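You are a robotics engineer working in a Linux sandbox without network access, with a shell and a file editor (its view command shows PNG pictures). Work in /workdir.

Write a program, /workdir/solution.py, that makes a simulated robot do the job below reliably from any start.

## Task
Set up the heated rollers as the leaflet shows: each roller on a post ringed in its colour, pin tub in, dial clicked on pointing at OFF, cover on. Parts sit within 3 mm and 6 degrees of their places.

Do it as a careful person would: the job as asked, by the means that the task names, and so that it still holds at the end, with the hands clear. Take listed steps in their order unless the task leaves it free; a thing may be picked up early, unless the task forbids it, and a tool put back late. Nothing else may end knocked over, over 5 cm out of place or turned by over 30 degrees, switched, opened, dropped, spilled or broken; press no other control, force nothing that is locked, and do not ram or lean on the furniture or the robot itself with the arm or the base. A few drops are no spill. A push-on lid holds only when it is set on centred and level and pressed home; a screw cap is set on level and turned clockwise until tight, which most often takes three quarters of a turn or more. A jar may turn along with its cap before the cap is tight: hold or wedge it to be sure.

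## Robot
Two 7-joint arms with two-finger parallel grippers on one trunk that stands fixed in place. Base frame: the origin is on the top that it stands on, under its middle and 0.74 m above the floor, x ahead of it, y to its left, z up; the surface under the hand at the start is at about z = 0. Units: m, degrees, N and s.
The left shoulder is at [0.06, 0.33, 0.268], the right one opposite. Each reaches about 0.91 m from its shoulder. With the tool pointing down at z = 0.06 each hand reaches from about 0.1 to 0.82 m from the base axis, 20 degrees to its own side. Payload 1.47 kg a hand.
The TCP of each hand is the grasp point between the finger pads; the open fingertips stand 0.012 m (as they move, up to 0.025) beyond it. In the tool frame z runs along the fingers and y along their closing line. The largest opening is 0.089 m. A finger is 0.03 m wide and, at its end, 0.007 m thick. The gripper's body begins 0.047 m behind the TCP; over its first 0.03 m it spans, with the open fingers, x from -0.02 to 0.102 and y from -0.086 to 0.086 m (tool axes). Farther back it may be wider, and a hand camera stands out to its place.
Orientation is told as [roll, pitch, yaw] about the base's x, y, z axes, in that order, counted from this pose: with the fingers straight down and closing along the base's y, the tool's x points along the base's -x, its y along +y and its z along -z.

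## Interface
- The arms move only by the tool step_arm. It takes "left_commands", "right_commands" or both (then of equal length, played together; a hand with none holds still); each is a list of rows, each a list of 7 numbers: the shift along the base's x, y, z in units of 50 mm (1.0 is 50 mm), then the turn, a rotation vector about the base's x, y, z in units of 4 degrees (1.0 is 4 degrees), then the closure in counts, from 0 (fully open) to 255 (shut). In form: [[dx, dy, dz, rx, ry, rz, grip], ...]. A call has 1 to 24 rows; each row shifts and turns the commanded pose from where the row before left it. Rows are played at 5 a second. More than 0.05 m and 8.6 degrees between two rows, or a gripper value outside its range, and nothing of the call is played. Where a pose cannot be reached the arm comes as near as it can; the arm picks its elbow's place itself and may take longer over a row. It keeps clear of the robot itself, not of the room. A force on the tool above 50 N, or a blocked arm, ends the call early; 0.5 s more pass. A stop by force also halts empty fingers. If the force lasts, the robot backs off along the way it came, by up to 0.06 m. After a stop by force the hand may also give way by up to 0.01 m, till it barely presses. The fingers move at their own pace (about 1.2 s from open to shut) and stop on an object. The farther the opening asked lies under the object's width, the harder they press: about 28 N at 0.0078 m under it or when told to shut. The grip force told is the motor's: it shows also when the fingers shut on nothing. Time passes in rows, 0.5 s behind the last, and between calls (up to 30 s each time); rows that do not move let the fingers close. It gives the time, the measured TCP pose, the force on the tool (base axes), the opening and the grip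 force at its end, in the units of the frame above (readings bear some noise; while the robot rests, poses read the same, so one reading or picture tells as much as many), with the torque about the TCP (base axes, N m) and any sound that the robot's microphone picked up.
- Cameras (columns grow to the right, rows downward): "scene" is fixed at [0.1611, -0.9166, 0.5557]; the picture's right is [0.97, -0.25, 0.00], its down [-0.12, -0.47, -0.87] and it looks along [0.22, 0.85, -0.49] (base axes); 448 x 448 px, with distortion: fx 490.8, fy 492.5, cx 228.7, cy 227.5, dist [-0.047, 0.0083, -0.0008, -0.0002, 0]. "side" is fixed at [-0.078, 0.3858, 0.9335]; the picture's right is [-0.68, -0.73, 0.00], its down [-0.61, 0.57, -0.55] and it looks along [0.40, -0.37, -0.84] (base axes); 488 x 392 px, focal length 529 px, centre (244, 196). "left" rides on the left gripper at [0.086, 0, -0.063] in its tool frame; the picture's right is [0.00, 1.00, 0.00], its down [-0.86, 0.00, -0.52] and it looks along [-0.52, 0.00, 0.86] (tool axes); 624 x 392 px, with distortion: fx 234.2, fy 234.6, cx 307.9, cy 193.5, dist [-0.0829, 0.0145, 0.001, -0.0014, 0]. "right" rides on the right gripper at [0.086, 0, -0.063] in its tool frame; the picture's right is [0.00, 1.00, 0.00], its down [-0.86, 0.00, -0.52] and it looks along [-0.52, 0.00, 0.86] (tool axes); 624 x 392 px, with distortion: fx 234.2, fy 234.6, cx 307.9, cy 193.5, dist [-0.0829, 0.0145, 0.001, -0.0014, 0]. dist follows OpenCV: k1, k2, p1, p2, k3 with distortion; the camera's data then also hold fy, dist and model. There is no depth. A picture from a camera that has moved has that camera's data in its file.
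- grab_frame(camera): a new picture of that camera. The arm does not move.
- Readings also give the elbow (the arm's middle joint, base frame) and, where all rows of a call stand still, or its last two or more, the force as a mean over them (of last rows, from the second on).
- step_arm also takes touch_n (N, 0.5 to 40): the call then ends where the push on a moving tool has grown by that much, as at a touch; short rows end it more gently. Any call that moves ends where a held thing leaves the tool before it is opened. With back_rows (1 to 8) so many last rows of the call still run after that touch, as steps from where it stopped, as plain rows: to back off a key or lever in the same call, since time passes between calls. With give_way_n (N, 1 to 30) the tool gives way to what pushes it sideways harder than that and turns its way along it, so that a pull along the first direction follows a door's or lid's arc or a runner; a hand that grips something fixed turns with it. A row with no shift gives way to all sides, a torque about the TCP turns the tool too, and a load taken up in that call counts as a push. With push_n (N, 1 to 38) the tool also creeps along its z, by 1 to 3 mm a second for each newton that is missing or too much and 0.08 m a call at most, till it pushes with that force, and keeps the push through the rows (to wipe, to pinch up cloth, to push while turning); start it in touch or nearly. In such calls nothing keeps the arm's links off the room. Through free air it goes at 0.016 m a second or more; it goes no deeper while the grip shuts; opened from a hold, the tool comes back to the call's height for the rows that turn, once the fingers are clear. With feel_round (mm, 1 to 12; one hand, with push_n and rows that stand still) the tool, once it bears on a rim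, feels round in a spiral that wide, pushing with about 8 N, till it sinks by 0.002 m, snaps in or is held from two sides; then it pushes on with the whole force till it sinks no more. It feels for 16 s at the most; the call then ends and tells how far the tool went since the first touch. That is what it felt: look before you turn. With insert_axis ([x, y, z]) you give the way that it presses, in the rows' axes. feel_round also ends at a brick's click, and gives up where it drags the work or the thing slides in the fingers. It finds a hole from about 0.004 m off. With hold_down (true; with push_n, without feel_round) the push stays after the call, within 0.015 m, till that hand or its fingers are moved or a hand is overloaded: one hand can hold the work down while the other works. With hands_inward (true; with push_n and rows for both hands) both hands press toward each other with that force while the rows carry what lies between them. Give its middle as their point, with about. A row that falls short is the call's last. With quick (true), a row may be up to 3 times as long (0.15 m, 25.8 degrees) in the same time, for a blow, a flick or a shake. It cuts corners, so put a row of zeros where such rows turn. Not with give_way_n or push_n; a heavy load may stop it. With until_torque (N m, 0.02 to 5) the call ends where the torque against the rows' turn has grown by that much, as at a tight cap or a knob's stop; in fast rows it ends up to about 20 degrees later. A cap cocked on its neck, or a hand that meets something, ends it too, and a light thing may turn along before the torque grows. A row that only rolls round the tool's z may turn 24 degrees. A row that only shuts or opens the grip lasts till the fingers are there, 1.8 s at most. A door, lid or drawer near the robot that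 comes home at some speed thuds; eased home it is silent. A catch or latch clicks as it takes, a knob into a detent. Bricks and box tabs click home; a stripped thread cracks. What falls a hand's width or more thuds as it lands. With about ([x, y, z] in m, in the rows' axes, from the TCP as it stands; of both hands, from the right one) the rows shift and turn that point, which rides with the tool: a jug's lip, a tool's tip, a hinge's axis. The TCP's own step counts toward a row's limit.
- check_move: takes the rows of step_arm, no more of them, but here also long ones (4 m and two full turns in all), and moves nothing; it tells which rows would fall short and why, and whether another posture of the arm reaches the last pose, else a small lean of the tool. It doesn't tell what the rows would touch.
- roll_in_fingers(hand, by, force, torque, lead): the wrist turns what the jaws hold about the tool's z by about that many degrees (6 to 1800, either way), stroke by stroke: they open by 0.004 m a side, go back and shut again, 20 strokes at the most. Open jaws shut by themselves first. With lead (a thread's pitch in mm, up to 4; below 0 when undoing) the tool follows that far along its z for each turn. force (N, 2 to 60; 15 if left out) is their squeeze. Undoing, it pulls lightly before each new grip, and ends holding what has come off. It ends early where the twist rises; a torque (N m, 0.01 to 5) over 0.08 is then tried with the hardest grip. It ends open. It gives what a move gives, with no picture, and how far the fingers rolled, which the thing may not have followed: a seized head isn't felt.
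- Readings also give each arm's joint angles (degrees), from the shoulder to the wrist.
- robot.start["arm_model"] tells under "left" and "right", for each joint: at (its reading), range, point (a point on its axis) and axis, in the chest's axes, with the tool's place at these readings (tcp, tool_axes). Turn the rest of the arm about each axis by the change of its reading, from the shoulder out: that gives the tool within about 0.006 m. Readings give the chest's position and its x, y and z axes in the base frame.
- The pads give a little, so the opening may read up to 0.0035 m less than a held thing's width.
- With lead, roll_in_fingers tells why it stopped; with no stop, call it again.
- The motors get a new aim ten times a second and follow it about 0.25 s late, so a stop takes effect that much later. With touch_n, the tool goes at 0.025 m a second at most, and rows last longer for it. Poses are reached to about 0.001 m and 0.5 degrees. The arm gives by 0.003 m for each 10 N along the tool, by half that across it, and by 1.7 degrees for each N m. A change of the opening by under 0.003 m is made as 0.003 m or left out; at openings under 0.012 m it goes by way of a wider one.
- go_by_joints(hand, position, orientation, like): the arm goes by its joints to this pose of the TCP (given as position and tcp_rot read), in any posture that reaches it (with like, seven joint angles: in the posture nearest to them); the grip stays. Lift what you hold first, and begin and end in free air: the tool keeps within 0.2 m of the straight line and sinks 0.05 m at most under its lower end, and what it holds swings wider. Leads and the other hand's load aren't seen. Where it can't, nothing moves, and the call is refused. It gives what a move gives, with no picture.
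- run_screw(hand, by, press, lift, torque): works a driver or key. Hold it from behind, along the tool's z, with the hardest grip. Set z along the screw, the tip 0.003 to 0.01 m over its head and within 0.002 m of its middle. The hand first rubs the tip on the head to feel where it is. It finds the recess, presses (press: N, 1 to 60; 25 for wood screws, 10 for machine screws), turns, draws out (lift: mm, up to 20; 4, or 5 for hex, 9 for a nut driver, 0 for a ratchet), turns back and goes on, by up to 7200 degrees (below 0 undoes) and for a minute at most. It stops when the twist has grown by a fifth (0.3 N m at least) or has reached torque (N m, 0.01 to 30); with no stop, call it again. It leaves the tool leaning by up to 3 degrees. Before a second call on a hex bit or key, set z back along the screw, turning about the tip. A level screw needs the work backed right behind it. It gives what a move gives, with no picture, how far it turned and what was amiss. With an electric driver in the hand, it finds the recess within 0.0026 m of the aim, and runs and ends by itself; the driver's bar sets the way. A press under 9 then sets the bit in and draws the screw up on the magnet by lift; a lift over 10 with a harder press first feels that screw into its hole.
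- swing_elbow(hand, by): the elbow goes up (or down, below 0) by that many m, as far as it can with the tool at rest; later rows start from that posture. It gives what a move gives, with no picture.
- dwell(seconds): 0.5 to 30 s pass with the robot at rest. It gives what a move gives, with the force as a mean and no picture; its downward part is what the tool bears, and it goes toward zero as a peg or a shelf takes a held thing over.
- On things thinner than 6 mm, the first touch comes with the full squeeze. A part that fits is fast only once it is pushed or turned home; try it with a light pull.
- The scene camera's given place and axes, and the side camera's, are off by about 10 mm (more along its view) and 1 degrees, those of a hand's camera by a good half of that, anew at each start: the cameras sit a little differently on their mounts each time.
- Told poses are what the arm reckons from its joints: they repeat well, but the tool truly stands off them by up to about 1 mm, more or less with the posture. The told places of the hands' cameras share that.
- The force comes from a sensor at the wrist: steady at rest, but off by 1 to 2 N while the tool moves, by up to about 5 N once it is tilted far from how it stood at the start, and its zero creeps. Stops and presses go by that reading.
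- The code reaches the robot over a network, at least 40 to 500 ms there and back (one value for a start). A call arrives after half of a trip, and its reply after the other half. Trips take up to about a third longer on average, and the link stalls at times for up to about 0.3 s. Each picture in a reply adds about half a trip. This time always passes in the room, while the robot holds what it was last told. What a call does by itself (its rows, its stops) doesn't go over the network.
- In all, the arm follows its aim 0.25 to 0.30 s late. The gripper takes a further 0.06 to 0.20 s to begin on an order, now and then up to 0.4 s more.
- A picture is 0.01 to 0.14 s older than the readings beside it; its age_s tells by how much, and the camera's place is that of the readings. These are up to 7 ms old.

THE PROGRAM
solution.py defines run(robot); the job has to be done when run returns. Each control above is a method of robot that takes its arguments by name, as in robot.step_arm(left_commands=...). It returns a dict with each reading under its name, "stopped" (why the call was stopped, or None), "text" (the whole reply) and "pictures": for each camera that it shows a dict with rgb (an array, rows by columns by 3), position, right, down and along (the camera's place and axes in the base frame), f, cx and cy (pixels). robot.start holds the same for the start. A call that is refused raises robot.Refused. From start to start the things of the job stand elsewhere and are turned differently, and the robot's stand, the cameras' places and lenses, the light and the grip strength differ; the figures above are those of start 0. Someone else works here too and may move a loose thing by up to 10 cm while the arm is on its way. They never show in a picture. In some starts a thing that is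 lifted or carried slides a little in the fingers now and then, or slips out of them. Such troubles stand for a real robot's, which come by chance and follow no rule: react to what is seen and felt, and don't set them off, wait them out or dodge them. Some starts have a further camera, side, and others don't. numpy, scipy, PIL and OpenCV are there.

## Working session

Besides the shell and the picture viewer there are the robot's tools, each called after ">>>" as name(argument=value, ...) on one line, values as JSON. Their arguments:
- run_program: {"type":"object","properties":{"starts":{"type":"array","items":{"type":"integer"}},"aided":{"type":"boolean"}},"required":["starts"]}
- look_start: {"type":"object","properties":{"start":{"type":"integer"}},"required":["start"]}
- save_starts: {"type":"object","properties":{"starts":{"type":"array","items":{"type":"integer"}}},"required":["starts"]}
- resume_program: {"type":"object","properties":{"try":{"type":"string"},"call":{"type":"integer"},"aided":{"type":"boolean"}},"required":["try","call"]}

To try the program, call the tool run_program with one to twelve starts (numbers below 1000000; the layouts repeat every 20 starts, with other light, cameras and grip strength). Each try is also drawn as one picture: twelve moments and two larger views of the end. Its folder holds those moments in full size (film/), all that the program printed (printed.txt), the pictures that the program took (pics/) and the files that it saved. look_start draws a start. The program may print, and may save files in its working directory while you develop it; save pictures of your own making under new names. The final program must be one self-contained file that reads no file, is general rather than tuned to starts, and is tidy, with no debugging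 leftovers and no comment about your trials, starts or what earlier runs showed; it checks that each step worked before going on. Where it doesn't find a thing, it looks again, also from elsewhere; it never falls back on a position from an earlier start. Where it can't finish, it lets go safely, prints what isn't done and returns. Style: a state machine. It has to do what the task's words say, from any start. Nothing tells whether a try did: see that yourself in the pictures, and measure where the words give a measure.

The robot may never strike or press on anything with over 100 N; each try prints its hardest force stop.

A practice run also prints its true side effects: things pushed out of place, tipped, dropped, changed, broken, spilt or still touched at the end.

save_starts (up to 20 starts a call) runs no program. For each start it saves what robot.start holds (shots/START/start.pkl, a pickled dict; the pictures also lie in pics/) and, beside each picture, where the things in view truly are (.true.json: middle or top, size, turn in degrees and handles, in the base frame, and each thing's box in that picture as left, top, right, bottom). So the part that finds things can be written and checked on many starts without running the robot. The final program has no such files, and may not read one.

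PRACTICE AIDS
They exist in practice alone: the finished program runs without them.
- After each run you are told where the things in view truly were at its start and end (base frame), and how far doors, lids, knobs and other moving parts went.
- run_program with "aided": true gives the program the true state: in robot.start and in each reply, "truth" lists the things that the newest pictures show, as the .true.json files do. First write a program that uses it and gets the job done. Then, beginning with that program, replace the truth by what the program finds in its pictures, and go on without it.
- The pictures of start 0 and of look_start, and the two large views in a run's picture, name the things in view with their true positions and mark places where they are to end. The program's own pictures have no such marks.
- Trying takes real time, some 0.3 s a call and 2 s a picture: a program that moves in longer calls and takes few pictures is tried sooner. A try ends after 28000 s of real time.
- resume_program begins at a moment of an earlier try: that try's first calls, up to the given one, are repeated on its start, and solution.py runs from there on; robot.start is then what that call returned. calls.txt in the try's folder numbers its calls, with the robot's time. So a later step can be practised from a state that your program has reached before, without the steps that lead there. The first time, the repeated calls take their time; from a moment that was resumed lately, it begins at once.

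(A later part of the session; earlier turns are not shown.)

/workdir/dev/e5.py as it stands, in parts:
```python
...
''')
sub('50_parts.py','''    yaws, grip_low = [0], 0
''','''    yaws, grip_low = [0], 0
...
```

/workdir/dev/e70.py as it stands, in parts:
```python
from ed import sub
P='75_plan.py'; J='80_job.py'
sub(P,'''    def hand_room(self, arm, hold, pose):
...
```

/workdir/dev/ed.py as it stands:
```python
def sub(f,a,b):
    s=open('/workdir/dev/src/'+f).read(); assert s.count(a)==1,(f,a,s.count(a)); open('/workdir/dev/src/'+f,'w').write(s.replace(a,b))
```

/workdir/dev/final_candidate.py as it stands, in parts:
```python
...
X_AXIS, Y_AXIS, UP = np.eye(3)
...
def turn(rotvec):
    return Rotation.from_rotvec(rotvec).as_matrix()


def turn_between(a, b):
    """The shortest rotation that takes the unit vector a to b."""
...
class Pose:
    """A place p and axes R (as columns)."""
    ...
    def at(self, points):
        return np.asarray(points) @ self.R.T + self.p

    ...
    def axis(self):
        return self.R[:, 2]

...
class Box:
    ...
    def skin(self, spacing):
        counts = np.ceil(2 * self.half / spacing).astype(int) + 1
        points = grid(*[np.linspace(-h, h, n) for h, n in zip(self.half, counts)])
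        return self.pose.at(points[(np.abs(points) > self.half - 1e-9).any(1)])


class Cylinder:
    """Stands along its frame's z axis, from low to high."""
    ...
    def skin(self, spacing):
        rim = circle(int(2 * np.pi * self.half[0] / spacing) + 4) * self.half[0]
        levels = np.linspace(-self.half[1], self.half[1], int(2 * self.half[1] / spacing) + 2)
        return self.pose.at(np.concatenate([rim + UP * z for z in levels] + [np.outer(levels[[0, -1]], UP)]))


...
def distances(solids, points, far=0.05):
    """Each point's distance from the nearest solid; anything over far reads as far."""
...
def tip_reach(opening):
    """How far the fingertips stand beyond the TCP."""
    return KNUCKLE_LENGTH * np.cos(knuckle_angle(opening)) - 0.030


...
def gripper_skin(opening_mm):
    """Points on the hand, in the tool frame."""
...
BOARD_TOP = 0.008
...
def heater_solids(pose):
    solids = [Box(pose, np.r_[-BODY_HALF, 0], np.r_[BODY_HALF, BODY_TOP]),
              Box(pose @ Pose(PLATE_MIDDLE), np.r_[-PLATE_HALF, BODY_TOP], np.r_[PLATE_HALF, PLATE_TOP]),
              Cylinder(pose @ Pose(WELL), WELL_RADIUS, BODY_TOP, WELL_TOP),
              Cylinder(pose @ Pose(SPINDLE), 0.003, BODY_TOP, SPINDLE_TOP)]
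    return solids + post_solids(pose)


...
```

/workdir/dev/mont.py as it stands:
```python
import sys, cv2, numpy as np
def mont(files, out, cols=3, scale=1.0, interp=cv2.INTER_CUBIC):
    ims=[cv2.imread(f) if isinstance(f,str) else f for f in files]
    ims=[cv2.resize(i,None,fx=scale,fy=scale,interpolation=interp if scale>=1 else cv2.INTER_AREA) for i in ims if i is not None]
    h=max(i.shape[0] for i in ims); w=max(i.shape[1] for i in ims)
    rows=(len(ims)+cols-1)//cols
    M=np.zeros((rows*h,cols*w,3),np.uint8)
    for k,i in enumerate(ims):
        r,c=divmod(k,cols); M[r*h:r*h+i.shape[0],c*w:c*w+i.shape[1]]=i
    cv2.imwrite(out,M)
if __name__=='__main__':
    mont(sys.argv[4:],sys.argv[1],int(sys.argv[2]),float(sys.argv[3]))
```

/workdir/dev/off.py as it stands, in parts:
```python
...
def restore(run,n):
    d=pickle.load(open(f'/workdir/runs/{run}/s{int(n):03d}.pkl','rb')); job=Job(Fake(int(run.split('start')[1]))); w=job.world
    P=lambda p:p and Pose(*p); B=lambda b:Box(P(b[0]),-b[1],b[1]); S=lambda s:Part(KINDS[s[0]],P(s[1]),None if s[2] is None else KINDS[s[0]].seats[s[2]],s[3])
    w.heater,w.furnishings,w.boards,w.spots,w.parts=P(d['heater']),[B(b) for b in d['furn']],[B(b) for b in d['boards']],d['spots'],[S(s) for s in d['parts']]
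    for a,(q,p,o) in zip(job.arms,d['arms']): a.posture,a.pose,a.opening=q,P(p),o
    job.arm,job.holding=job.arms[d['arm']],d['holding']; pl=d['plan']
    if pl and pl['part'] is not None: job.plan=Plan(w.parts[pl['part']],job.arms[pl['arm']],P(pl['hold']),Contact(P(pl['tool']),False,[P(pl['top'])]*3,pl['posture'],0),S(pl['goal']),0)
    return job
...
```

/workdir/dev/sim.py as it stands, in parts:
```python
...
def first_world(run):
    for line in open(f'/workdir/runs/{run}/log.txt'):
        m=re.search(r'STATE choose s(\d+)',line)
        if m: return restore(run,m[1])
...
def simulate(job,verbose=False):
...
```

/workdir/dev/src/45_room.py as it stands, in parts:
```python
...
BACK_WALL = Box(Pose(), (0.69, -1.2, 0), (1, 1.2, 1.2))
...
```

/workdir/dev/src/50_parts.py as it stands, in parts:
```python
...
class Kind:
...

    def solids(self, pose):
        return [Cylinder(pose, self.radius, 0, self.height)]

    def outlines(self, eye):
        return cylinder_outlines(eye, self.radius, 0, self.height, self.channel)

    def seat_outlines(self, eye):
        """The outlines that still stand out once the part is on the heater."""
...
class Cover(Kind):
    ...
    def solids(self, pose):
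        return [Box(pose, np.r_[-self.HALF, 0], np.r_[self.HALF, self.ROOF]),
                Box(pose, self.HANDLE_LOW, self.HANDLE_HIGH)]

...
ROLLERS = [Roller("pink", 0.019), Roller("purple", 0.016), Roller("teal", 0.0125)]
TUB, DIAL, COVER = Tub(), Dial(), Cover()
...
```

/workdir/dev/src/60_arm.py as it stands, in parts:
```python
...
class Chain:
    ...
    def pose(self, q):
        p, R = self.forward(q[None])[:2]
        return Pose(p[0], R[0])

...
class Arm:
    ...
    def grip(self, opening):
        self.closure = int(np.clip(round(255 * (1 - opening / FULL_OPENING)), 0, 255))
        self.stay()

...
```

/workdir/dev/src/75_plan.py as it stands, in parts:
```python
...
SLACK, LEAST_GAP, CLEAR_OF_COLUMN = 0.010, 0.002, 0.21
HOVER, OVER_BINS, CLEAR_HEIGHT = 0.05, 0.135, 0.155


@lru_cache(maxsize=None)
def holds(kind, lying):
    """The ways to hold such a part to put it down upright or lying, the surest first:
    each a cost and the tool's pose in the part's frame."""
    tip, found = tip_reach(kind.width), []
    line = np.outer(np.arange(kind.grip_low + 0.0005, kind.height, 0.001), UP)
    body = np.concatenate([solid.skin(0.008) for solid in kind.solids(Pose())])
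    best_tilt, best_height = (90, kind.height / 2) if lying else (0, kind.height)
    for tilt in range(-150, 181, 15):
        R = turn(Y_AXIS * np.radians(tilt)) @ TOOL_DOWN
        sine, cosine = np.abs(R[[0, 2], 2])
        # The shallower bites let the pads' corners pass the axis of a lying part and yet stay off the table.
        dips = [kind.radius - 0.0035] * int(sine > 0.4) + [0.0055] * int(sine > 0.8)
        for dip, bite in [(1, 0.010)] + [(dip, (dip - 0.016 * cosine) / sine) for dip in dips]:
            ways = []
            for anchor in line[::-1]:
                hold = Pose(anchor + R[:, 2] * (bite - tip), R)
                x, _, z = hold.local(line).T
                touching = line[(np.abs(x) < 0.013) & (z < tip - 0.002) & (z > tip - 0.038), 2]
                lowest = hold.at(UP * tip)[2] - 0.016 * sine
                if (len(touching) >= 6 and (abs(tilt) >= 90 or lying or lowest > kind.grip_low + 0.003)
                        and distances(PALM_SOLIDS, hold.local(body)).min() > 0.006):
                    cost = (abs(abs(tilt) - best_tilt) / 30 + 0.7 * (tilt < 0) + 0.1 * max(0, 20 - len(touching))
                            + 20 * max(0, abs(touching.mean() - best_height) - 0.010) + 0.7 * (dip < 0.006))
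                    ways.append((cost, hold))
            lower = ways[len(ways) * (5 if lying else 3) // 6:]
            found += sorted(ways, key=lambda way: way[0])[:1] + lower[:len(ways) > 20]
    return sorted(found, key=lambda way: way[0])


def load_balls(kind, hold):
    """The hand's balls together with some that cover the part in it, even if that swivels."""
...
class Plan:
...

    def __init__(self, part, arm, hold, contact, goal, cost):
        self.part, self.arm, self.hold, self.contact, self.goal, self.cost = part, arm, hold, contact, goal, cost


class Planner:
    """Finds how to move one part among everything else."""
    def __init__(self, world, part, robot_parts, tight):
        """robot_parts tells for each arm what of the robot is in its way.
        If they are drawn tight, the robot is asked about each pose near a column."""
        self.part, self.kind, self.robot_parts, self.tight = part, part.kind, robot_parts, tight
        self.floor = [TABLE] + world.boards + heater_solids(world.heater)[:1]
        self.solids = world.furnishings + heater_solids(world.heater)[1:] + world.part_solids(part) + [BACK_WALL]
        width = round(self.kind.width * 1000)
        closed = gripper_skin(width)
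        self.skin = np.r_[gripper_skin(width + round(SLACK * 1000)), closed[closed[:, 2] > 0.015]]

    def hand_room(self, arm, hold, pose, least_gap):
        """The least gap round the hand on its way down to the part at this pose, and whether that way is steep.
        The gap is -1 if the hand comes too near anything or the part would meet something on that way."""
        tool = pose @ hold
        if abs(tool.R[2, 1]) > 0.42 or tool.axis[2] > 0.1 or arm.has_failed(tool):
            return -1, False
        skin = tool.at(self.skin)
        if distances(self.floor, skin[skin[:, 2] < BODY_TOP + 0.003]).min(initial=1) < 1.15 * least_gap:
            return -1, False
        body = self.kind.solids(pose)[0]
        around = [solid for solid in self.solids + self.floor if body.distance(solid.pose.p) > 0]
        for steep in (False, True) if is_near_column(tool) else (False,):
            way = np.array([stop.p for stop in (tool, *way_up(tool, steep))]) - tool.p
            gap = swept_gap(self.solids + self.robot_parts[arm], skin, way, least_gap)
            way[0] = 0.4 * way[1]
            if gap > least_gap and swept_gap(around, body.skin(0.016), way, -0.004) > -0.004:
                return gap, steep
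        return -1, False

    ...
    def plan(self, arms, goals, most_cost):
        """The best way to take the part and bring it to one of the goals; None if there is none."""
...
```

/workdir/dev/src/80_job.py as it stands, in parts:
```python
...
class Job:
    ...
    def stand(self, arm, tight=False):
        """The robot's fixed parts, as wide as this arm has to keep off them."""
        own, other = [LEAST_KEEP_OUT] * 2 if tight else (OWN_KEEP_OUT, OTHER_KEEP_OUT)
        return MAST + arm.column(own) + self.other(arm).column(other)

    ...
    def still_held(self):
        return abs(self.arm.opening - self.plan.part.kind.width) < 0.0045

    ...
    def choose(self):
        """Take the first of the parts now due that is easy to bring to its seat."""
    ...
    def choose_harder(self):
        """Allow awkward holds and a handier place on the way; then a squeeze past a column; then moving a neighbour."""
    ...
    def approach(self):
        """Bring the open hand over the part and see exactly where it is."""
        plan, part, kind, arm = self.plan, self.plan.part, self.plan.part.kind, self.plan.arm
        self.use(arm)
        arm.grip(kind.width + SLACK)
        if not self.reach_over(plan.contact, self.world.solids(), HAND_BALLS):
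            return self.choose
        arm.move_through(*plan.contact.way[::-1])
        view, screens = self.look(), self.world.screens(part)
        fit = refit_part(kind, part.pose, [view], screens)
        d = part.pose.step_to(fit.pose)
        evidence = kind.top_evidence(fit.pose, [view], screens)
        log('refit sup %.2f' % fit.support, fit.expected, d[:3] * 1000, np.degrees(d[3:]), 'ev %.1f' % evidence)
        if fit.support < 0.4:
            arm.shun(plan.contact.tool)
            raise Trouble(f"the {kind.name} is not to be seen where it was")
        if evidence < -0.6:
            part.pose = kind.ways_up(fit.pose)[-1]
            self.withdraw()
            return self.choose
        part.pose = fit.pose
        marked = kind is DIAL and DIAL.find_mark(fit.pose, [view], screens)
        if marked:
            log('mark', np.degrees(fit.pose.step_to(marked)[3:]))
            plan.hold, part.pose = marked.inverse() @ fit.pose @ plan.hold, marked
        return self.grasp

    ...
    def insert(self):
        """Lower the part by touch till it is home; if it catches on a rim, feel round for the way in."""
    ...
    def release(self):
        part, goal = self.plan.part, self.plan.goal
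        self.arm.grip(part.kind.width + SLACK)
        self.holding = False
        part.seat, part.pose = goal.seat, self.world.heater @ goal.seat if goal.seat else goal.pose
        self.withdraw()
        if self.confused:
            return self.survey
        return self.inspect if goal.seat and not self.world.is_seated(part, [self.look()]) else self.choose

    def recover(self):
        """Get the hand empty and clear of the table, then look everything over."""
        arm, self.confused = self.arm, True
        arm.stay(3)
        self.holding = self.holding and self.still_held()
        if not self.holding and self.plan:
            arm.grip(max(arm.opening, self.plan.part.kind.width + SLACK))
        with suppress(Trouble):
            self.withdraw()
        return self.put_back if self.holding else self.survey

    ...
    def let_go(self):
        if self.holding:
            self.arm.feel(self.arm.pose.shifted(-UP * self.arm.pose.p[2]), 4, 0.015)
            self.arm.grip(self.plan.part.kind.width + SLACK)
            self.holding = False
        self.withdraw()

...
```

```bash
cd /workdir/dev; cat debug.py build.py ed.py; cat lg
```

```text
import pickle, time, sys, traceback
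_log=open('log.txt','w'); _n=[0]; _clock=[0.0]
np.set_printoptions(precision=4,suppress=True,linewidth=200)
def log(*a):
    print('[%.0f]'%_clock[0],*a,file=_log,flush=True)
STATES=[n for n in list(vars(Job))[list(vars(Job)).index('clear_table_top'):] if not n.startswith('__') and n not in('let_go','finish')]
_look=Arm.look
def look(self,*a,**k):
    v=_look(self,*a,**k); _n[0]+=1
    pic=dict(rgb=v.rgb,position=v.told.p,right=v.told.R[:,0],down=v.told.R[:,1],along=v.told.R[:,2],f=v.focal[0],fy=v.focal[1],cx=v.centre[0],cy=v.centre[1],dist=v.dist)
    pickle.dump(dict(pic=pic,side=self.side,tool=(v.tool.p,v.tool.R),opening=v.opening,posture=self.posture,correction=v.camera.correction),open('w%03d.pkl'%_n[0],'wb'))
    log('LOOK',_n[0],self.side,sys._getframe(1).f_code.co_name); return v
Arm.look=look
class Spy:
    def __init__(s,r): s._r=r; s.start=r.start; s.Refused=r.Refused
    def __getattr__(s,name):
        f=getattr(s._r,name)
        def call(**k):
            try: r=f(**k)
            except s.Refused as e: log('REFUSED',name,k if name=='go_by_joints' else '',e); raise
            _clock[0]=r.get('clock',_clock[0])
            if 'truth' in r and name=='grab_frame': pickle.dump(r['truth'],open('t%03d.pkl'%(_n[0]+1),'wb'))
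            side=k.get('hand') or ('left' if 'left_commands' in k else 'right')
            if name=='check_move':
                if len(k.get(side+'_commands',[]))>1 and any('short' in x for x in r): log('check',r['text'][:300])
            elif name!='grab_frame':
                rows=k.get(side+'_commands',[]); o={a:b for a,b in k.items() if a not in(side+'_commands','hand','position','orientation','like')}
                extra={a:b for a,b in r.items() if not a.startswith(('left_','right_','chest','head')) and a not in('text','pictures','truth','clock','stopped','stops so far') and 'allow' not in a}
                if name=='go_by_joints': extra['like_off']=round(float(np.abs(np.array(k['like'])-r[side+'_joint angles']).max()),1)
                if name=='go_by_joints' or np.abs(np.array(rows)[:,:6]).max()>0 or o or extra or rows[0][6]!=getattr(Spy,'g',0):
                    log(' ',name[:4],side[0],len(rows),o or '',r[side+'_position'],r[side+'_tcp_rot'],'F',r[side+'_contact_force'],'w',r[side+'_gripper_width'],np.round(r[side+'_joint angles']).astype(int).tolist() if name=='go_by_joints' else '',r['stopped'] or '',extra or '')
                if rows: Spy.g=rows[0][6]
            return r
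        return call
_run=run
def run(robot):
    try: _run(Spy(robot))
    except Exception: log(traceback.format_exc()); raise
def dump(job,name):
    w=job.world; P=lambda p:p and (p.p,p.R); B=lambda b:(P(b.pose),b.half)
    S=lambda p:(_KINDS.index(p.kind),P(p.pose),p.kind.seats.index(p.seat) if p.seat else None,p.sure)
    pl=job.plan
    pickle.dump(dict(heater=P(w.heater),furn=[B(b) for b in w.furnishings],boards=[B(b) for b in w.boards],spots=w.spots,parts=[S(p) for p in w.parts],
      arms=[(a.posture,P(a.pose),a.opening) for a in job.arms],arm=job.arms.index(job.arm),holding=job.holding,
      plan=pl and dict(part=w.parts.index(pl.part) if pl.part in w.parts else None,arm=job.arms.index(pl.arm),hold=P(pl.hold),tool=P(pl.contact.tool),top=P(pl.contact.way[-1]),posture=pl.contact.posture,goal=S(pl.goal))),open(name+'.pkl','wb'))
_k=[0]; _KINDS=list(KINDS)
def _wrap(name):
    f=getattr(Job,name)
    def g(self):
        _k[0]+=1; dump(self,'s%03d'%_k[0]); log('STATE',name,'s%03d'%_k[0]); return f(self)
    g.__name__=name; setattr(Job,name,g)
for _name in STATES: _wrap(_name)
_T=[None]
NAMES={'pink roller':'pink hair','purple roller':'purple hair','teal roller':'teal hair','pin tub':'pin tub','dial':'heat dial','cover':'roller cover'}
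def _truth():
    try: return pickle.load(open('t%03d.pkl'%_n[0],'rb'))
    except Exception: return []
_mh=Job.measure_hold
def measure_hold(self,v):
    before=self.plan.hold; k=self.plan.part.kind
    try: return _mh(self,v)
    finally: truehold(self,v,before,k)
def truehold(self,v,before,k):
    T=[t for t in _truth() if NAMES[k.name] in t['name']]
    if T:
        a,b=[(v.tool@h.inverse()) for h in (before,self.plan.hold)]; ca,cb=a.at(UP*k.height/2),b.at(UP*k.height/2)
        t=min(T,key=lambda t:np.linalg.norm(t['centre']-ca)); ea,eb=(t['centre']-ca)@v.tool.R*1000,(t['centre']-cb)@v.tool.R*1000
        log('TRUEHOLD',k.name[:4],'before',ea.round(1),'after',eb.round(1),'tilt true',t['tilt'],'before %.0f after %.0f'%(a.tilt,b.tilt),'SLIDE' if np.linalg.norm(ea)>2.7 or abs(t['tilt']-a.tilt)>2.5 else '')
Job.measure_hold=measure_hold
_fm=Dial.find_mark
def find_mark(self,pose,views,solids):
    r=_fm(self,pose,views,solids)
    if sys._getframe(1).f_code.co_name=='point_dial':
        T={t['name']:t for t in _truth()}
        D=[t for n,t in T.items() if 'dial' in n]
        if D: log('TRUEDIAL',D[0]['centre'],'tilt',D[0]['tilt'],'yaw',D[0]['yaw'],T.get('roller heater',{}).get('yaw'))
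    return r
Dial.find_mark=find_mark
_fin=Job.finish
def finish(self):
    _fin(self); T=[]
    for c in ('scene','left','right'):
        for t in self.arms[0].robot._r.grab_frame(camera=c).get('truth',[]):
            if t not in T: T.append(t)
    H=[t for t in T if t['name']=='roller heater']
    if not H: return
    h=Pose.flat(*H[0]['centre'][:2],np.radians(H[0]['yaw'])); out=[]
    if np.linalg.norm(h.p-self.world.heater.p)<0.003 and degrees_between(h.R[:,0],self.world.heater.R[:,0])<1: h=Pose(h.p,self.world.heater.R)
    for k in KINDS:
        for seat in k.seats:
            c=(h@seat).at(UP*k.height/2); U=[t for t in T if NAMES[k.name] in t['name']]
            if not U: out.append(k.name+' unseen'); continue
            t=min(U,key=lambda t:np.linalg.norm(t['centre']-c)); d=np.linalg.norm(t['centre']-c)*1000; yaw=(t['yaw']-H[0]['yaw']+180)%360-180
            yaw={DIAL:yaw,COVER:(yaw+90)%180-90}.get(k,0)
            out.append('%s%s %.1f/%d/%d'%('BAD ' if d>3 or t['tilt']>5 or abs(yaw)>5 else '',k.name[:4],d,t['tilt'],yaw))
    log('END',' | '.join(out),'clicked',self.world.dial_clicked,'troubles',self.troubles)
Job.finish=finish
_choose=Job.choose
def choose(self):
    if _clock[0]>2100: log('TIMECAP'); return None
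    return _choose(self)
Job.choose=choose

def log_plan(best):
    part=best.part
    log('PLAN', part.kind.name, part.pose.p, 'tilt %.0f' % part.pose.tilt, best.arm.side, 'phi %.0f' % (np.sign(best.hold.R[2, 0] + 1e-6) * degrees_between(-best.hold.axis, UP)), 'cost %.1f' % best.cost, 'seat' if best.goal.seat else (best.goal.pose.p, round(best.goal.pose.tilt)), 'STEEP' * bool(best.contact.steep), np.degrees(best.contact.posture).round())
_approach=Job.approach
def approach(self):
    log_plan(self.plan); return _approach(self)
Job.approach=approach
import sys,glob,re
out='\n\n\n'.join(open(f).read().strip() for f in sorted(glob.glob('/workdir/dev/src/*.py')))+'\n'
if not sys.argv[1:]: out=re.sub(r'(?m)^ *(log\(|d = ).*\n','',out)
for extra in sys.argv[1:]: out+='\n\n'+open('/workdir/dev/'+extra).read()
open('/workdir/solution.py','w').write(out); compile(out,'solution.py','exec'); print(len(out.splitlines()),'lines')
def sub(f,a,b):
    s=open('/workdir/dev/src/'+f).read(); assert s.count(a)==1,(f,a,s.count(a)); open('/workdir/dev/src/'+f,'w').write(s.replace(a,b))
#!/bin/bash
# lg run from to : compact log between times
awk -v a=$2 -v b=$3 '{t=substr($1,2,length($1)-2)+0} /^\[/&&t>=a&&t<=b{print}' /workdir/runs/$1/log.txt | grep -v "${4:-LOOK\|go_b\|seated?}" | sed 's/stopped in row \([0-9]*\) ([a-z ]*): the force on the tool changed.*/TOUCH \1/; s/; the commanded pose.*//' | cut -c1-${W:-170}
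```

```bash
cd /workdir/dev; cp -r src src_bak10; cat > /tmp/e1.py <<'E'
import sys; sys.path.insert(0,'/workdir/dev')
from ed import sub
sub('50_parts.py','''    def solids(self, pose):
        return [Cylinder(pose, self.radius, 0, self.height)]
''','''    def solids(self, pose):
        return [Cylinder(pose, self.radius, 0, self.height)]

    def width_in(self, hold):
        """How far apart the part keeps the fingers, with the tool at hold in its frame."""
        return self.height if abs(hold.R[2, 1]) > 0.7 else self.width
''')
sub('75_plan.py','''HOVER, OVER_BINS, CLEAR_HEIGHT = 0.05, 0.135, 0.155

''','''HOVER, OVER_BINS, CLEAR_HEIGHT = 0.05, 0.135, 0.155
END_HOLD_COST = 5


def end_holds(kind):
    """The ways to pinch a lying part by its ends, for when its side is too close to something else."""
    found = []
    for aside, dip, way in product((0, 0.006), (kind.radius - 0.0045, 0.004), (1, -1)):
        R = turn(X_AXIS * way * np.pi / 2) @ turn(Y_AXIS * np.pi / 2)
        hold = Pose(UP * kind.height / 2, R) @ Pose([aside, 0, dip - tip_reach(kind.height)])
        found.append((END_HOLD_COST + 50 * (aside + kind.radius - dip), hold))
    return found

''')
sub('75_plan.py','''    return sorted(found, key=lambda way: way[0])


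def load_balls''','''    return sorted(found + end_holds(kind) * (lying and kind is not COVER), key=lambda way: way[0])


@lru_cache(maxsize=None)
def closing_skin(width):
    """Points on the hand as it is opened for this width, and on the fingertips once they have closed on it."""
    closed = gripper_skin(round(width * 1000))
    return np.r_[gripper_skin(round((width + SLACK) * 1000)), closed[closed[:, 2] > 0.015]]


def load_balls''')
sub('75_plan.py','''        width = round(self.kind.width * 1000)
        closed = gripper_skin(width)
        self.skin = np.r_[gripper_skin(width + round(SLACK * 1000)), closed[closed[:, 2] > 0.015]]
''','')
sub('75_plan.py','skin = tool.at(self.skin)','skin = tool.at(closing_skin(self.kind.width_in(hold)))')
sub('75_plan.py','''part, arm, hold, contact, goal, cost


class Planner''','''part, arm, hold, contact, goal, cost
        self.width = part.kind.width_in(hold)


class Planner''')
sub('80_job.py','abs(self.arm.opening - self.plan.part.kind.width)','abs(self.arm.opening - self.plan.width)')
sub('80_job.py','arm.grip(kind.width + SLACK)\n        if not self.reach_over','arm.grip(plan.width + SLACK)\n        if not self.reach_over')
sub('80_job.py','self.arm.grip(part.kind.width + SLACK)','self.arm.grip(self.plan.width + SLACK)')
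sub('80_job.py','max(arm.opening, self.plan.part.kind.width + SLACK)','max(arm.opening, self.plan.width + SLACK)')
sub('80_job.py','self.arm.grip(self.plan.part.kind.width + SLACK)','self.arm.grip(self.plan.width + SLACK)')
E
python /tmp/e1.py; cat src/00_head.py; grep -n "STATE choose" ../runs/027_start508/log.txt | head -30; cat src/45_room.py | head -80
```

```text
"""Sets up the heated rollers: each roller on a post of its colour, pin tub in, dial clicked on at OFF, cover on.

The two hand cameras find the heater, the parts and the furnishings by fitting their outlines. For each part a
planner picks the arm and the hold; the part and the heater are then measured again from close by, and the part is
lowered home by touch and looked at. Job, at the end of the file, is the state machine:

    survey -> choose -> approach -> grasp -> carry -> align -> insert (-> point_dial -> click) -> release -> choose

A part that can't go straight to its seat is first put down elsewhere (set_aside). Before and after the cover,
inspect checks the heater from all round. A step that fails leads by way of recover to a new survey.
"""

import warnings
from contextlib import suppress
from functools import lru_cache, partial
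from itertools import chain, islice

import cv2
import numpy as np
from scipy.ndimage import binary_dilation
from scipy.spatial.transform import Rotation

58:[95] STATE choose s003
99:[174] STATE choose s010
138:[221] STATE choose s017
176:[263] STATE choose s024
215:[305] STATE choose s031
253:[346] STATE choose s038
258:[350] STATE choose s040
263:[357] STATE choose s042
300:[402] STATE choose s049
339:[446] STATE choose s056
377:[489] STATE choose s063
414:[532] STATE choose s070
452:[574] STATE choose s077
453:[574] STATE choose_harder s078
484:[638] STATE choose s084
485:[638] STATE choose_harder s085
528:[702] STATE choose s092
568:[766] STATE choose s099
620:[824] STATE choose s108
646:[846] STATE choose s110
683:[885] STATE choose s117
699:[910] STATE choose s119
# ---------------------------------------------------------------- what else stands on the table

TABLE = Box(Pose(), (-0.5, -1.2, -0.2), (1, 1.2, 0))
BACK_WALL = Box(Pose(), (0.69, -1.2, 0), (1, 1.2, 1.2))
ANY_PART = Box(Pose(), (0, -1, 0), (0.7, 1, 0.125))
ANY_CLUTTER = [Box(Pose(), (0, -1, 0), (0.7, 1, 0.16)), Box(Pose(), (0.57, -0.45, 0), (0.7, 0.45, 0.27))]

# Half sizes and heights: of the bins with the colour and height of the cloth in them, and of the boards.
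BINS = [((0.145, 0.115), 0.090, "pink", 0.16), ((0.150, 0.080), 0.050, "blue", 0.09)]
BOARDS = [(0.140, 0.125), (0.115, 0.125)]

# The leaflet's frame lies under the middle of its lower edge; the sheet leans back along x.
SHEET_HALF, SHEET_SLOPE = np.array([0.1485, 0.210]), np.radians(62)
SHEET = Pose(R=turn(-Y_AXIS * SHEET_SLOPE)) @ Pose((SHEET_HALF[0], 0, 0.002))
FLAT_SPREAD = np.array([0.01, 0.01, 1e-4, 1e-4, 1e-4, 0.05])


def border(half, out):
    """Points all round a rectangle, that far outside it."""
    return np.concatenate([edge.points for edge in rectangle_outlines(Pose(), np.add(half, out), None)])


def find_leaflet(views, chart, wood):
    foot = line_outline(-Y_AXIS * SHEET_HALF[1], Y_AXIS * SHEET_HALF[1], -X_AXIS, None, 40).points
    ends = grid((0.01, 0.02, 0.03, 0.04), (-1, 1), (0,))
    behind = np.r_[foot + 0.008 * X_AXIS, foot + 0.04 * X_AXIS, ends * (1, SHEET_HALF[1] - 0.008, 0)]
    paper = chart.lay(views, 0.03, "pale") * chart.outside([BACK_WALL], 0.03)
    terms = [(wood, foot - 0.008 * X_AXIS, 0.3), (wood, ends * (1, SHEET_HALF[1] + 0.008, 0), 0.2),
             (wood, behind, -0.5), (paper, np.r_[foot + 0.03 * X_AXIS, foot + 0.07 * X_AXIS], 0.5)]
    score, pose = chart.match(terms, np.radians(np.arange(-24, 25, 1.5)))
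    if score < 0.6:
        return ANY_CLUTTER[1:]
    pose = Fit(pose, lambda eye: rectangle_outlines(SHEET, SHEET_HALF, "white"), views, FLAT_SPREAD).pose
    return [Box(pose @ SHEET, np.r_[-SHEET_HALF, -0.02], np.r_[SHEET_HALF, 0]),
            Box(pose, (0.07, -SHEET_HALF[1], 0), (0.2, SHEET_HALF[1], 0.12))]


def find_bin(views, chart, wood, half, top, cloth, cloth_top):
    white = chart.lay(views, top, "white")
    inside = np.r_[border(half, -0.04), border(half, -0.06)]
    terms = [(white, border(half, -0.002), 1), (white, border(half, 0.008), -1), (wood, border(half, -0.008), -0.3),
             (wood, border(half, 0.008), 0.3), (chart.lay(views, top, cloth), inside, 0.4)]
    score, pose = chart.match(terms, np.radians(np.arange(-12, 13, 3)))
    if score < 0.3:
        return []
    pose = Fit(pose, lambda eye: rectangle_outlines(Pose(UP * top), half, "white"), views, FLAT_SPREAD).pose
    half = np.add(half, 0.002)
    return [Box(pose, np.r_[-half, 0], np.r_[half, top]),
            Box(pose, np.r_[0.03 - half, 0], np.r_[half - 0.03, cloth_top])]


def find_board(views, chart, wood, half, taken):
    grey = chart.lay(views, BOARD_TOP, "grey", best=True) * chart.outside(taken, 0.004) * (1 - wood)
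    terms = [(grey, np.r_[border(half, -0.005), border(half, -0.03)], 0.7), (wood, border(half, 0.006), 0.3)]
    score, pose = chart.match(terms, np.radians(np.arange(-12, 13, 3)))
    return [Box(pose, np.r_[np.negative(half), 0], np.r_[half, BOARD_TOP])] if score > 0.7 else []


def find_furnishings(views, heater):
    """The solids of the leaflet and the bins, those of the boards, and places where the table is bare."""
    chart = Chart(0.004)
    wood = chart.lay(views, 0, "wood", best=True)
    tall = find_leaflet(views, chart, wood)
    for sizes in BINS:
        tall += find_bin(views, chart, wood, *sizes)
    boards = []
    for half in BOARDS:
        boards += find_board(views, chart, wood, half, tall + boards + heater_solids(heater))
    places = grid(np.arange(0.12, 0.63, 0.03), np.arange(-0.57, 0.58, 0.03), [0.0])
    bare = chart.read(cv2.erode(cv2.medianBlur(wood, 5), np.ones((23, 23))), places) > 0.5
    on_board = distances(boards, places[:, None] + circle(8) * 0.045 + UP * 0.004).max(1) < 0
    return tall, boards, np.r_[places[bare], places[on_board] + UP * BOARD_TOP]
```

```bash
cd /workdir/dev; sed -i 's/from itertools import chain, islice/from itertools import chain, islice, product/' src/00_head.py; nproc; cat > t70.py <<'E'
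from sim import *
import off
job=restore('027_start508',77); w=job.world
print([ (p.kind.name,p.pose.p.round(3),round(p.pose.tilt)) for p in w.parts if not p.seat])
for b in w.furnishings: print(b.pose.p.round(3),b.half.round(3),np.degrees(np.arctan2(b.pose.R[1,0],b.pose.R[0,0])).round())
k=ROLLERS[1]
for yaw in (0,180):
    job=restore('027_start508',77); w=job.world
    p=[p for p in w.parts if p.kind is k][-1]; p.seat=None
    b=w.furnishings[1]; y=np.arctan2(b.pose.R[1,0],b.pose.R[0,0])+np.radians(yaw)
    p.pose=Pose([.597,.071,k.radius],turn(UP*y)@turn(Y_AXIS*np.pi/2))@Pose(-UP*k.height/2)
    print('gap',distances(w.furnishings,p.solids()[0].skin(0.004)).min())
    simulate(job)
E
OMP_NUM_THREADS=1 timeout 560 python t70.py
```

```text
2
[('purple roller', array([0.225, 0.198, 0.016]), 90), ('pin tub', array([ 0.24 , -0.476,  0.008]), 0), ('dial', array([ 0.242, -0.557,  0.008]), 0), ('cover', array([ 0.399, -0.502,  0.008]), 0)]
[ 0.593 -0.175  0.128] [0.148 0.21  0.01 ] -0.0
[ 0.652 -0.175  0.06 ] [0.065 0.21  0.06 ] -0.0
[0.364 0.425 0.045] [0.147 0.117 0.045] 0.0
[0.364 0.425 0.08 ] [0.117 0.087 0.08 ] 0.0
[ 0.365 -0.731  0.025] [0.152 0.082 0.025] -0.0
[ 0.365 -0.731  0.045] [0.122 0.052 0.045] -0.0
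gap 0.019539874830384996
  7 plans 34s oracle 0
    0 purple [0.563 0.0711 0.016 ] tilt 90 left phi 90 cost 11.6 (array([0.424, 0.09 , 0.024]), 90) [ 20. 18. -5. 100. 36. 59. 87.]
    2 purple [0.2249 0.1976 0.016 ] tilt 90 right phi 90 cost 7.5 (array([0.424, 0.18 , 0.024]), 90) [ 21. 4. 53. 120. 2. 44. -108.]
gap 0.019539874830384996
  6 plans 56s oracle 0
    0 purple [0.631 0.0709 0.016 ] tilt 90 right phi -60 cost 6.8 seat [ 46. 30. 5. 83. -39. 62. 63.]
    1 purple [0.2249 0.1976 0.016 ] tilt 90 right phi 90 cost 9.5 (array([0.424, 0.18 , 0.024]), 90) [ 21. 4. 53. 120. 2. 44. -108.]
    2 purple [0.424 0.18 0.024] tilt 90 right phi -45 cost 5.7 seat [ 69. 16. 4. 108. -56. 56. 106.]
```

```bash
cd /workdir/dev; ls -d ../runs/027_* ../runs/026_* | xargs -n1 basename | tr '\n' ' '; cat > t71.py <<'E'
from sim import *
import off
off.log=lambda *a:None
seed=int(sys.argv[1]); rng=np.random.default_rng(seed)
runs=[os.path.basename(r) for r in sorted(glob.glob('/workdir/runs/027_*'))]
def sample(i):
  rng=np.random.default_rng(seed*1000+i)
  while True:
    run=runs[rng.integers(len(runs))]; job=first_world(run); w=job.world
    k=ROLLERS[rng.integers(3)]
    for kk in ROLLERS:
        for p,s in zip([p for p in w.parts if p.kind is kk],kk.seats): p.seat,p.pose=s,w.heater@s
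    p=[p for p in w.parts if p.kind is k][rng.integers(3)]; p.seat=None
    cover=[q for q in w.parts if q.kind is COVER][0]
    walls={'leaf':w.furnishings[1],'bin1':w.furnishings[2],'bin2':w.furnishings[4],'heater':heater_solids(w.heater)[0],'cover':cover.solids()[0],'back':BACK_WALL} if len(w.furnishings)==6 else None
    if not walls: continue
    name=list(walls)[rng.integers(6)]; b=walls[name]; ax=rng.integers(2); sg=rng.choice([-1,1]); gap=rng.uniform(0,0.02)
    c=np.zeros(3); c[ax]=sg*(b.half[ax]+k.radius+gap); c[1-ax]=rng.uniform(-1,1)*b.half[1-ax]
    c=b.pose.at(c); c[2]=k.radius+BOARD_TOP*(distances(w.boards,np.r_[c[:2],0.004][None])[0]<0)
    d=b.pose.R[:,1-ax]*rng.choice([-1,1]); d=turn(UP*rng.normal()*0.1)@d
    p.pose=Pose(c,turn_between(UP,d))@Pose(-UP*k.height/2)
    if not(0.08<c[0]<0.68 and abs(c[1])<0.6): continue
    if distances(w.solids(p)+w.boards+[BACK_WALL]+job.stand(job.arms[0],True),p.solids()[0].skin(0.004)).min()<-0.0005: continue
    for q in w.parts: q.sure=True
    return run,job,p,name,gap
if __name__=='__main__':
 for i in range(int(sys.argv[2])):
    run,job,p,name,gap=sample(i); t0=time.time(); job.inspected=True
    try:
        st=job.choose()
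        if st==job.choose_harder: job.choose_harder()
        pl=job.plan; r='%s %s cost %.1f %s'%('same' if pl.part is p else 'NEIGHBOUR '+pl.part.kind.name,'END' if pl.width!=pl.part.kind.width else 'side',pl.cost,'seat' if pl.goal.seat else 'spot')
    except Trouble as t: r='FAIL'
    print(i,run[-3:],p.kind.name[:4],name,'gap %.0f'%(gap*1000),p.solids()[0].pose.p.round(3),p.pose.axis[:2].round(1),r,'%.0fs'%(time.time()-t0),flush=True)
E
(OMP_NUM_THREADS=1 timeout 550 python t71.py 1 40 > /tmp/a1.txt 2>&1 &) ; OMP_NUM_THREADS=1 timeout 550 python t71.py 2 40 > /tmp/a2.txt 2>&1; sleep 5; cat /tmp/a1.txt /tmp/a2.txt
```

```text
026_start314 026_start405 026_start409 026_start411 026_start412 026_start415 027_start503 027_start504 027_start507 027_start508 027_start510 027_start512 027_start513 027_start514 027_start515 027_start518 027_start519 027_start525 0 507 purp heater gap 4 [0.133 0.029 0.016] [-0.  1.] NEIGHBOUR teal roller side cost 0.7 spot 6s
1 519 purp leaf gap 17 [ 0.629 -0.21   0.016] [-1.  -0.1] FAIL 4s
2 525 purp heater gap 8 [ 0.47  -0.201  0.016] [0.2 1. ] same END cost 13.7 spot 4s
3 508 pink bin1 gap 13 [0.185 0.484 0.019] [ 0.1 -1. ] same side cost 11.2 spot 8s
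4 519 teal bin1 gap 13 [0.192 0.549 0.012] [-0.  1.] same END cost 17.5 spot 16s
5 525 teal cover gap 19 [ 0.273 -0.53   0.02 ] [-0. -1.] same END cost 12.4 spot 5s
6 513 purp heater gap 5 [ 0.388 -0.185  0.016] [-1. -0.] same END cost 14.9 spot 4s
7 512 teal leaf gap 9 [ 0.576 -0.327  0.012] [0. 1.] FAIL 4s
8 510 pink cover gap 20 [ 0.481 -0.334  0.019] [-0. -1.] FAIL 5s
9 515 pink bin1 gap 6 [0.193 0.599 0.019] [-0.1  1. ] same END cost 13.1 spot 6s
10 515 pink heater gap 20 [ 0.098 -0.154  0.019] [-0.1  1. ] same side cost 8.1 seat 5s
11 508 pink heater gap 2 [0.249 0.    0.019] [-1.  0.] same END cost 12.0 spot 4s
12 515 pink cover gap 17 [ 0.608 -0.425  0.019] [-0.2 -1. ] FAIL 5s
13 504 teal cover gap 11 [ 0.281 -0.536  0.02 ] [0. 1.] same END cost 13.9 spot 11s
14 514 purp heater gap 20 [ 0.374 -0.088  0.016] [ 0.1 -1. ] same side cost 7.9 spot 11s
15 513 purp heater gap 2 [ 0.472 -0.154  0.016] [-0.1  1. ] FAIL 3s
16 507 teal heater gap 4 [0.135 0.177 0.012] [-0.1  1. ] NEIGHBOUR teal roller side cost 0.8 spot 6s
17 525 teal cover gap 12 [ 0.28  -0.555  0.02 ] [0.1 1. ] NEIGHBOUR dial side cost 3.3 spot 5s
18 515 teal heater gap 16 [ 0.497 -0.095  0.012] [-0. -1.] NEIGHBOUR purple roller side cost 0.6 spot 4s
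19 515 teal leaf gap 13 [0.644 0.187 0.012] [ 1.  -0.1] FAIL 3s
20 519 purp bin1 gap 14 [0.187 0.52  0.016] [ 0.2 -1. ] same END cost 19.5 spot 19s
21 507 purp leaf gap 2 [0.582 0.288 0.016] [1. 0.] FAIL 5s
22 515 teal bin2 gap 8 [ 0.193 -0.568  0.012] [-0.1  1. ] same END cost 16.6 spot 7s
23 508 teal cover gap 7 [ 0.514 -0.582  0.012] [-0.1  1. ] same END cost 16.5 spot 28s
24 513 pink bin1 gap 18 [0.181 0.551 0.019] [0. 1.] same END cost 13.4 spot 9s
25 515 teal heater gap 5 [ 0.481 -0.012  0.012] [-0. -1.] NEIGHBOUR teal roller side cost 0.7 spot 4s
26 504 pink heater gap 1 [ 0.089 -0.05   0.019] [-0.  1.] NEIGHBOUR pink roller side cost 1.0 spot 3s
27 504 teal bin1 gap 16 [0.542 0.529 0.012] [-0.  1.] same END cost 12.5 spot 4s
28 512 purp heater gap 10 [ 0.474 -0.061  0.016] [0.1 1. ] NEIGHBOUR pink roller side cost 0.6 spot 4s
29 510 purp leaf gap 18 [ 0.627 -0.322  0.016] [1. 0.] FAIL 5s
30 515 teal bin1 gap 11 [0.535 0.58  0.012] [-0.1 -1. ] same END cost 12.3 spot 3s
31 515 purp heater gap 4 [ 0.421 -0.187  0.016] [1. 0.] NEIGHBOUR pink roller side cost 0.6 spot 4s
32 512 teal bin1 gap 14 [0.538 0.496 0.012] [ 0. -1.] same END cost 13.0 spot 6s
33 510 purp cover gap 6 [ 0.465 -0.374  0.016] [0.1 1. ] FAIL 19s
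34 514 teal leaf gap 18 [ 0.64  -0.278  0.012] [-1.   0.1] FAIL 3s
35 507 pink bin2 gap 19 [ 0.554 -0.527  0.019] [-0.1  1. ] same side cost 8.5 spot 5s
36 510 purp heater gap 11 [ 0.42  -0.133  0.016] [ 0.1 -1. ] NEIGHBOUR pink roller side cost 0.6 spot 4s
37 510 teal heater gap 8 [ 0.414 -0.031  0.012] [ 0.1 -1. ] NEIGHBOUR pink roller side cost 0.7 spot 4s
38 514 pink heater gap 13 [0.196 0.131 0.027] [-1.   0.1] same END cost 13.6 spot 26s
39 518 purp heater gap 9 [0.404 0.121 0.016] [-1.   0.2] same END cost 12.3 spot 4s
0 507 purp heater gap 10 [0.284 0.233 0.024] [1.  0.2] same END cost 14.1 spot 15s
1 503 purp bin1 gap 19 [0.183 0.407 0.016] [-0.2 -1. ] FAIL 5s
2 507 purp cover gap 9 [ 0.518 -0.274  0.016] [-0.1 -1. ] FAIL 13s
3 508 teal leaf gap 17 [ 0.6   -0.414  0.012] [1.  0.1] FAIL 5s
4 503 teal leaf gap 12 [ 0.562 -0.089  0.012] [ 0. -1.] FAIL 4s
5 514 pink bin1 gap 14 [0.495 0.516 0.019] [ 0.1 -1. ] same side cost 7.3 seat 8s
6 504 teal heater gap 7 [ 0.089 -0.178  0.012] [-0.2  1. ] NEIGHBOUR teal roller side cost 2.1 spot 12s
7 514 purp heater gap 13 [0.114 0.042 0.016] [0.2 1. ] NEIGHBOUR teal roller side cost 0.7 spot 5s
8 512 pink heater gap 7 [0.412 0.06  0.019] [-1.   0.1] same END cost 12.2 spot 7s
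9 519 pink heater gap 9 [ 0.258 -0.032  0.019] [ 0. -1.] same END cost 15.8 spot 13s
10 518 pink heater gap 5 [0.211 0.196 0.019] [ 0.9 -0.4] same END cost 14.5 spot 13s
11 515 pink heater gap 18 [0.167 0.061 0.019] [-1.   0.1] same side cost 8.0 spot 17s
12 507 teal cover gap 12 [ 0.383 -0.157  0.012] [-1.   0.1] FAIL 6s
13 513 teal heater gap 4 [ 0.277 -0.187  0.012] [-1.  -0.1] same END cost 13.3 spot 4s
14 510 teal cover gap 11 [ 0.466 -0.38   0.012] [-0.  1.] same END cost 15.0 spot 5s
15 518 purp bin1 gap 19 [0.545 0.536 0.016] [-0. -1.] same END cost 15.3 spot 19s
16 513 purp leaf gap 1 [ 0.646 -0.312  0.016] [-1. -0.] FAIL 5s
17 512 teal heater gap 9 [ 0.229 -0.308  0.012] [1.  0.1] NEIGHBOUR pin tub side cost 1.9 spot 11s
18 508 purp bin1 gap 20 [0.547 0.341 0.016] [0.1 1. ] same END cost 11.7 spot 4s
19 510 teal heater gap 17 [ 0.423 -0.28   0.012] [-0.1 -1. ] FAIL 3s
20 503 purp heater gap 14 [ 0.215 -0.019  0.016] [-1.  0.] same END cost 11.2 spot 2s
21 512 teal leaf gap 2 [ 0.601 -0.419  0.012] [ 1.  -0.1] FAIL 4s
22 510 pink bin1 gap 19 [0.5   0.526 0.019] [-0.1 -1. ] same side cost 7.7 seat 4s
23 512 pink bin1 gap 9 [0.189 0.519 0.019] [-0. -1.] same END cost 15.8 spot 8s
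24 504 pink back gap 12 [0.659 0.28  0.019] [-0.1 -1. ] same END cost 13.6 spot 9s
25 508 pink leaf gap 18 [ 0.6   -0.421  0.019] [ 1.  -0.1] FAIL 15s
26 514 teal heater gap 9 [ 0.364 -0.029  0.012] [0.2 1. ] same END cost 15.0 spot 9s
27 515 pink heater gap 4 [ 0.231 -0.201  0.019] [1.  0.1] same END cost 12.1 spot 4s
28 513 purp heater gap 20 [0.481 0.014 0.016] [-0. -1.] same END cost 13.5 spot 10s
29 514 purp bin1 gap 11 [0.488 0.563 0.016] [ 0.1 -1. ] same END cost 14.5 spot 15s
30 518 purp heater gap 6 [ 0.309 -0.112  0.016] [ 1.  -0.2] NEIGHBOUR pin tub side cost 1.4 spot 6s
31 514 purp heater gap 13 [ 0.367 -0.084  0.016] [-0. -1.] NEIGHBOUR pink roller side cost 0.7 spot 15s
32 510 pink bin2 gap 9 [ 0.209 -0.567  0.027] [-1.  -0.1] NEIGHBOUR dial side cost 4.7 spot 10s
33 503 teal heater gap 19 [ 0.46  -0.195  0.012] [-0.1 -1. ] same side cost 11.1 spot 8s
34 515 teal leaf gap 13 [ 0.556 -0.076  0.012] [-0.  1.] FAIL 4s
35 508 pink cover gap 1 [ 0.284 -0.459  0.027] [-0.  1.] same END cost 14.0 spot 8s
36 507 teal bin2 gap 5 [ 0.534 -0.534  0.012] [ 0. -1.] same END cost 14.0 spot 7s
37 515 pink heater gap 18 [0.296 0.069 0.019] [1.  0.2] same side cost 5.6 seat 4s
38 513 purp bin1 gap 6 [0.534 0.553 0.016] [ 0.1 -1. ] same END cost 14.6 spot 15s
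39 518 pink cover gap 3 [ 0.28  -0.261  0.027] [-0.1 -1. ] same END cost 22.0 spot 19s
```

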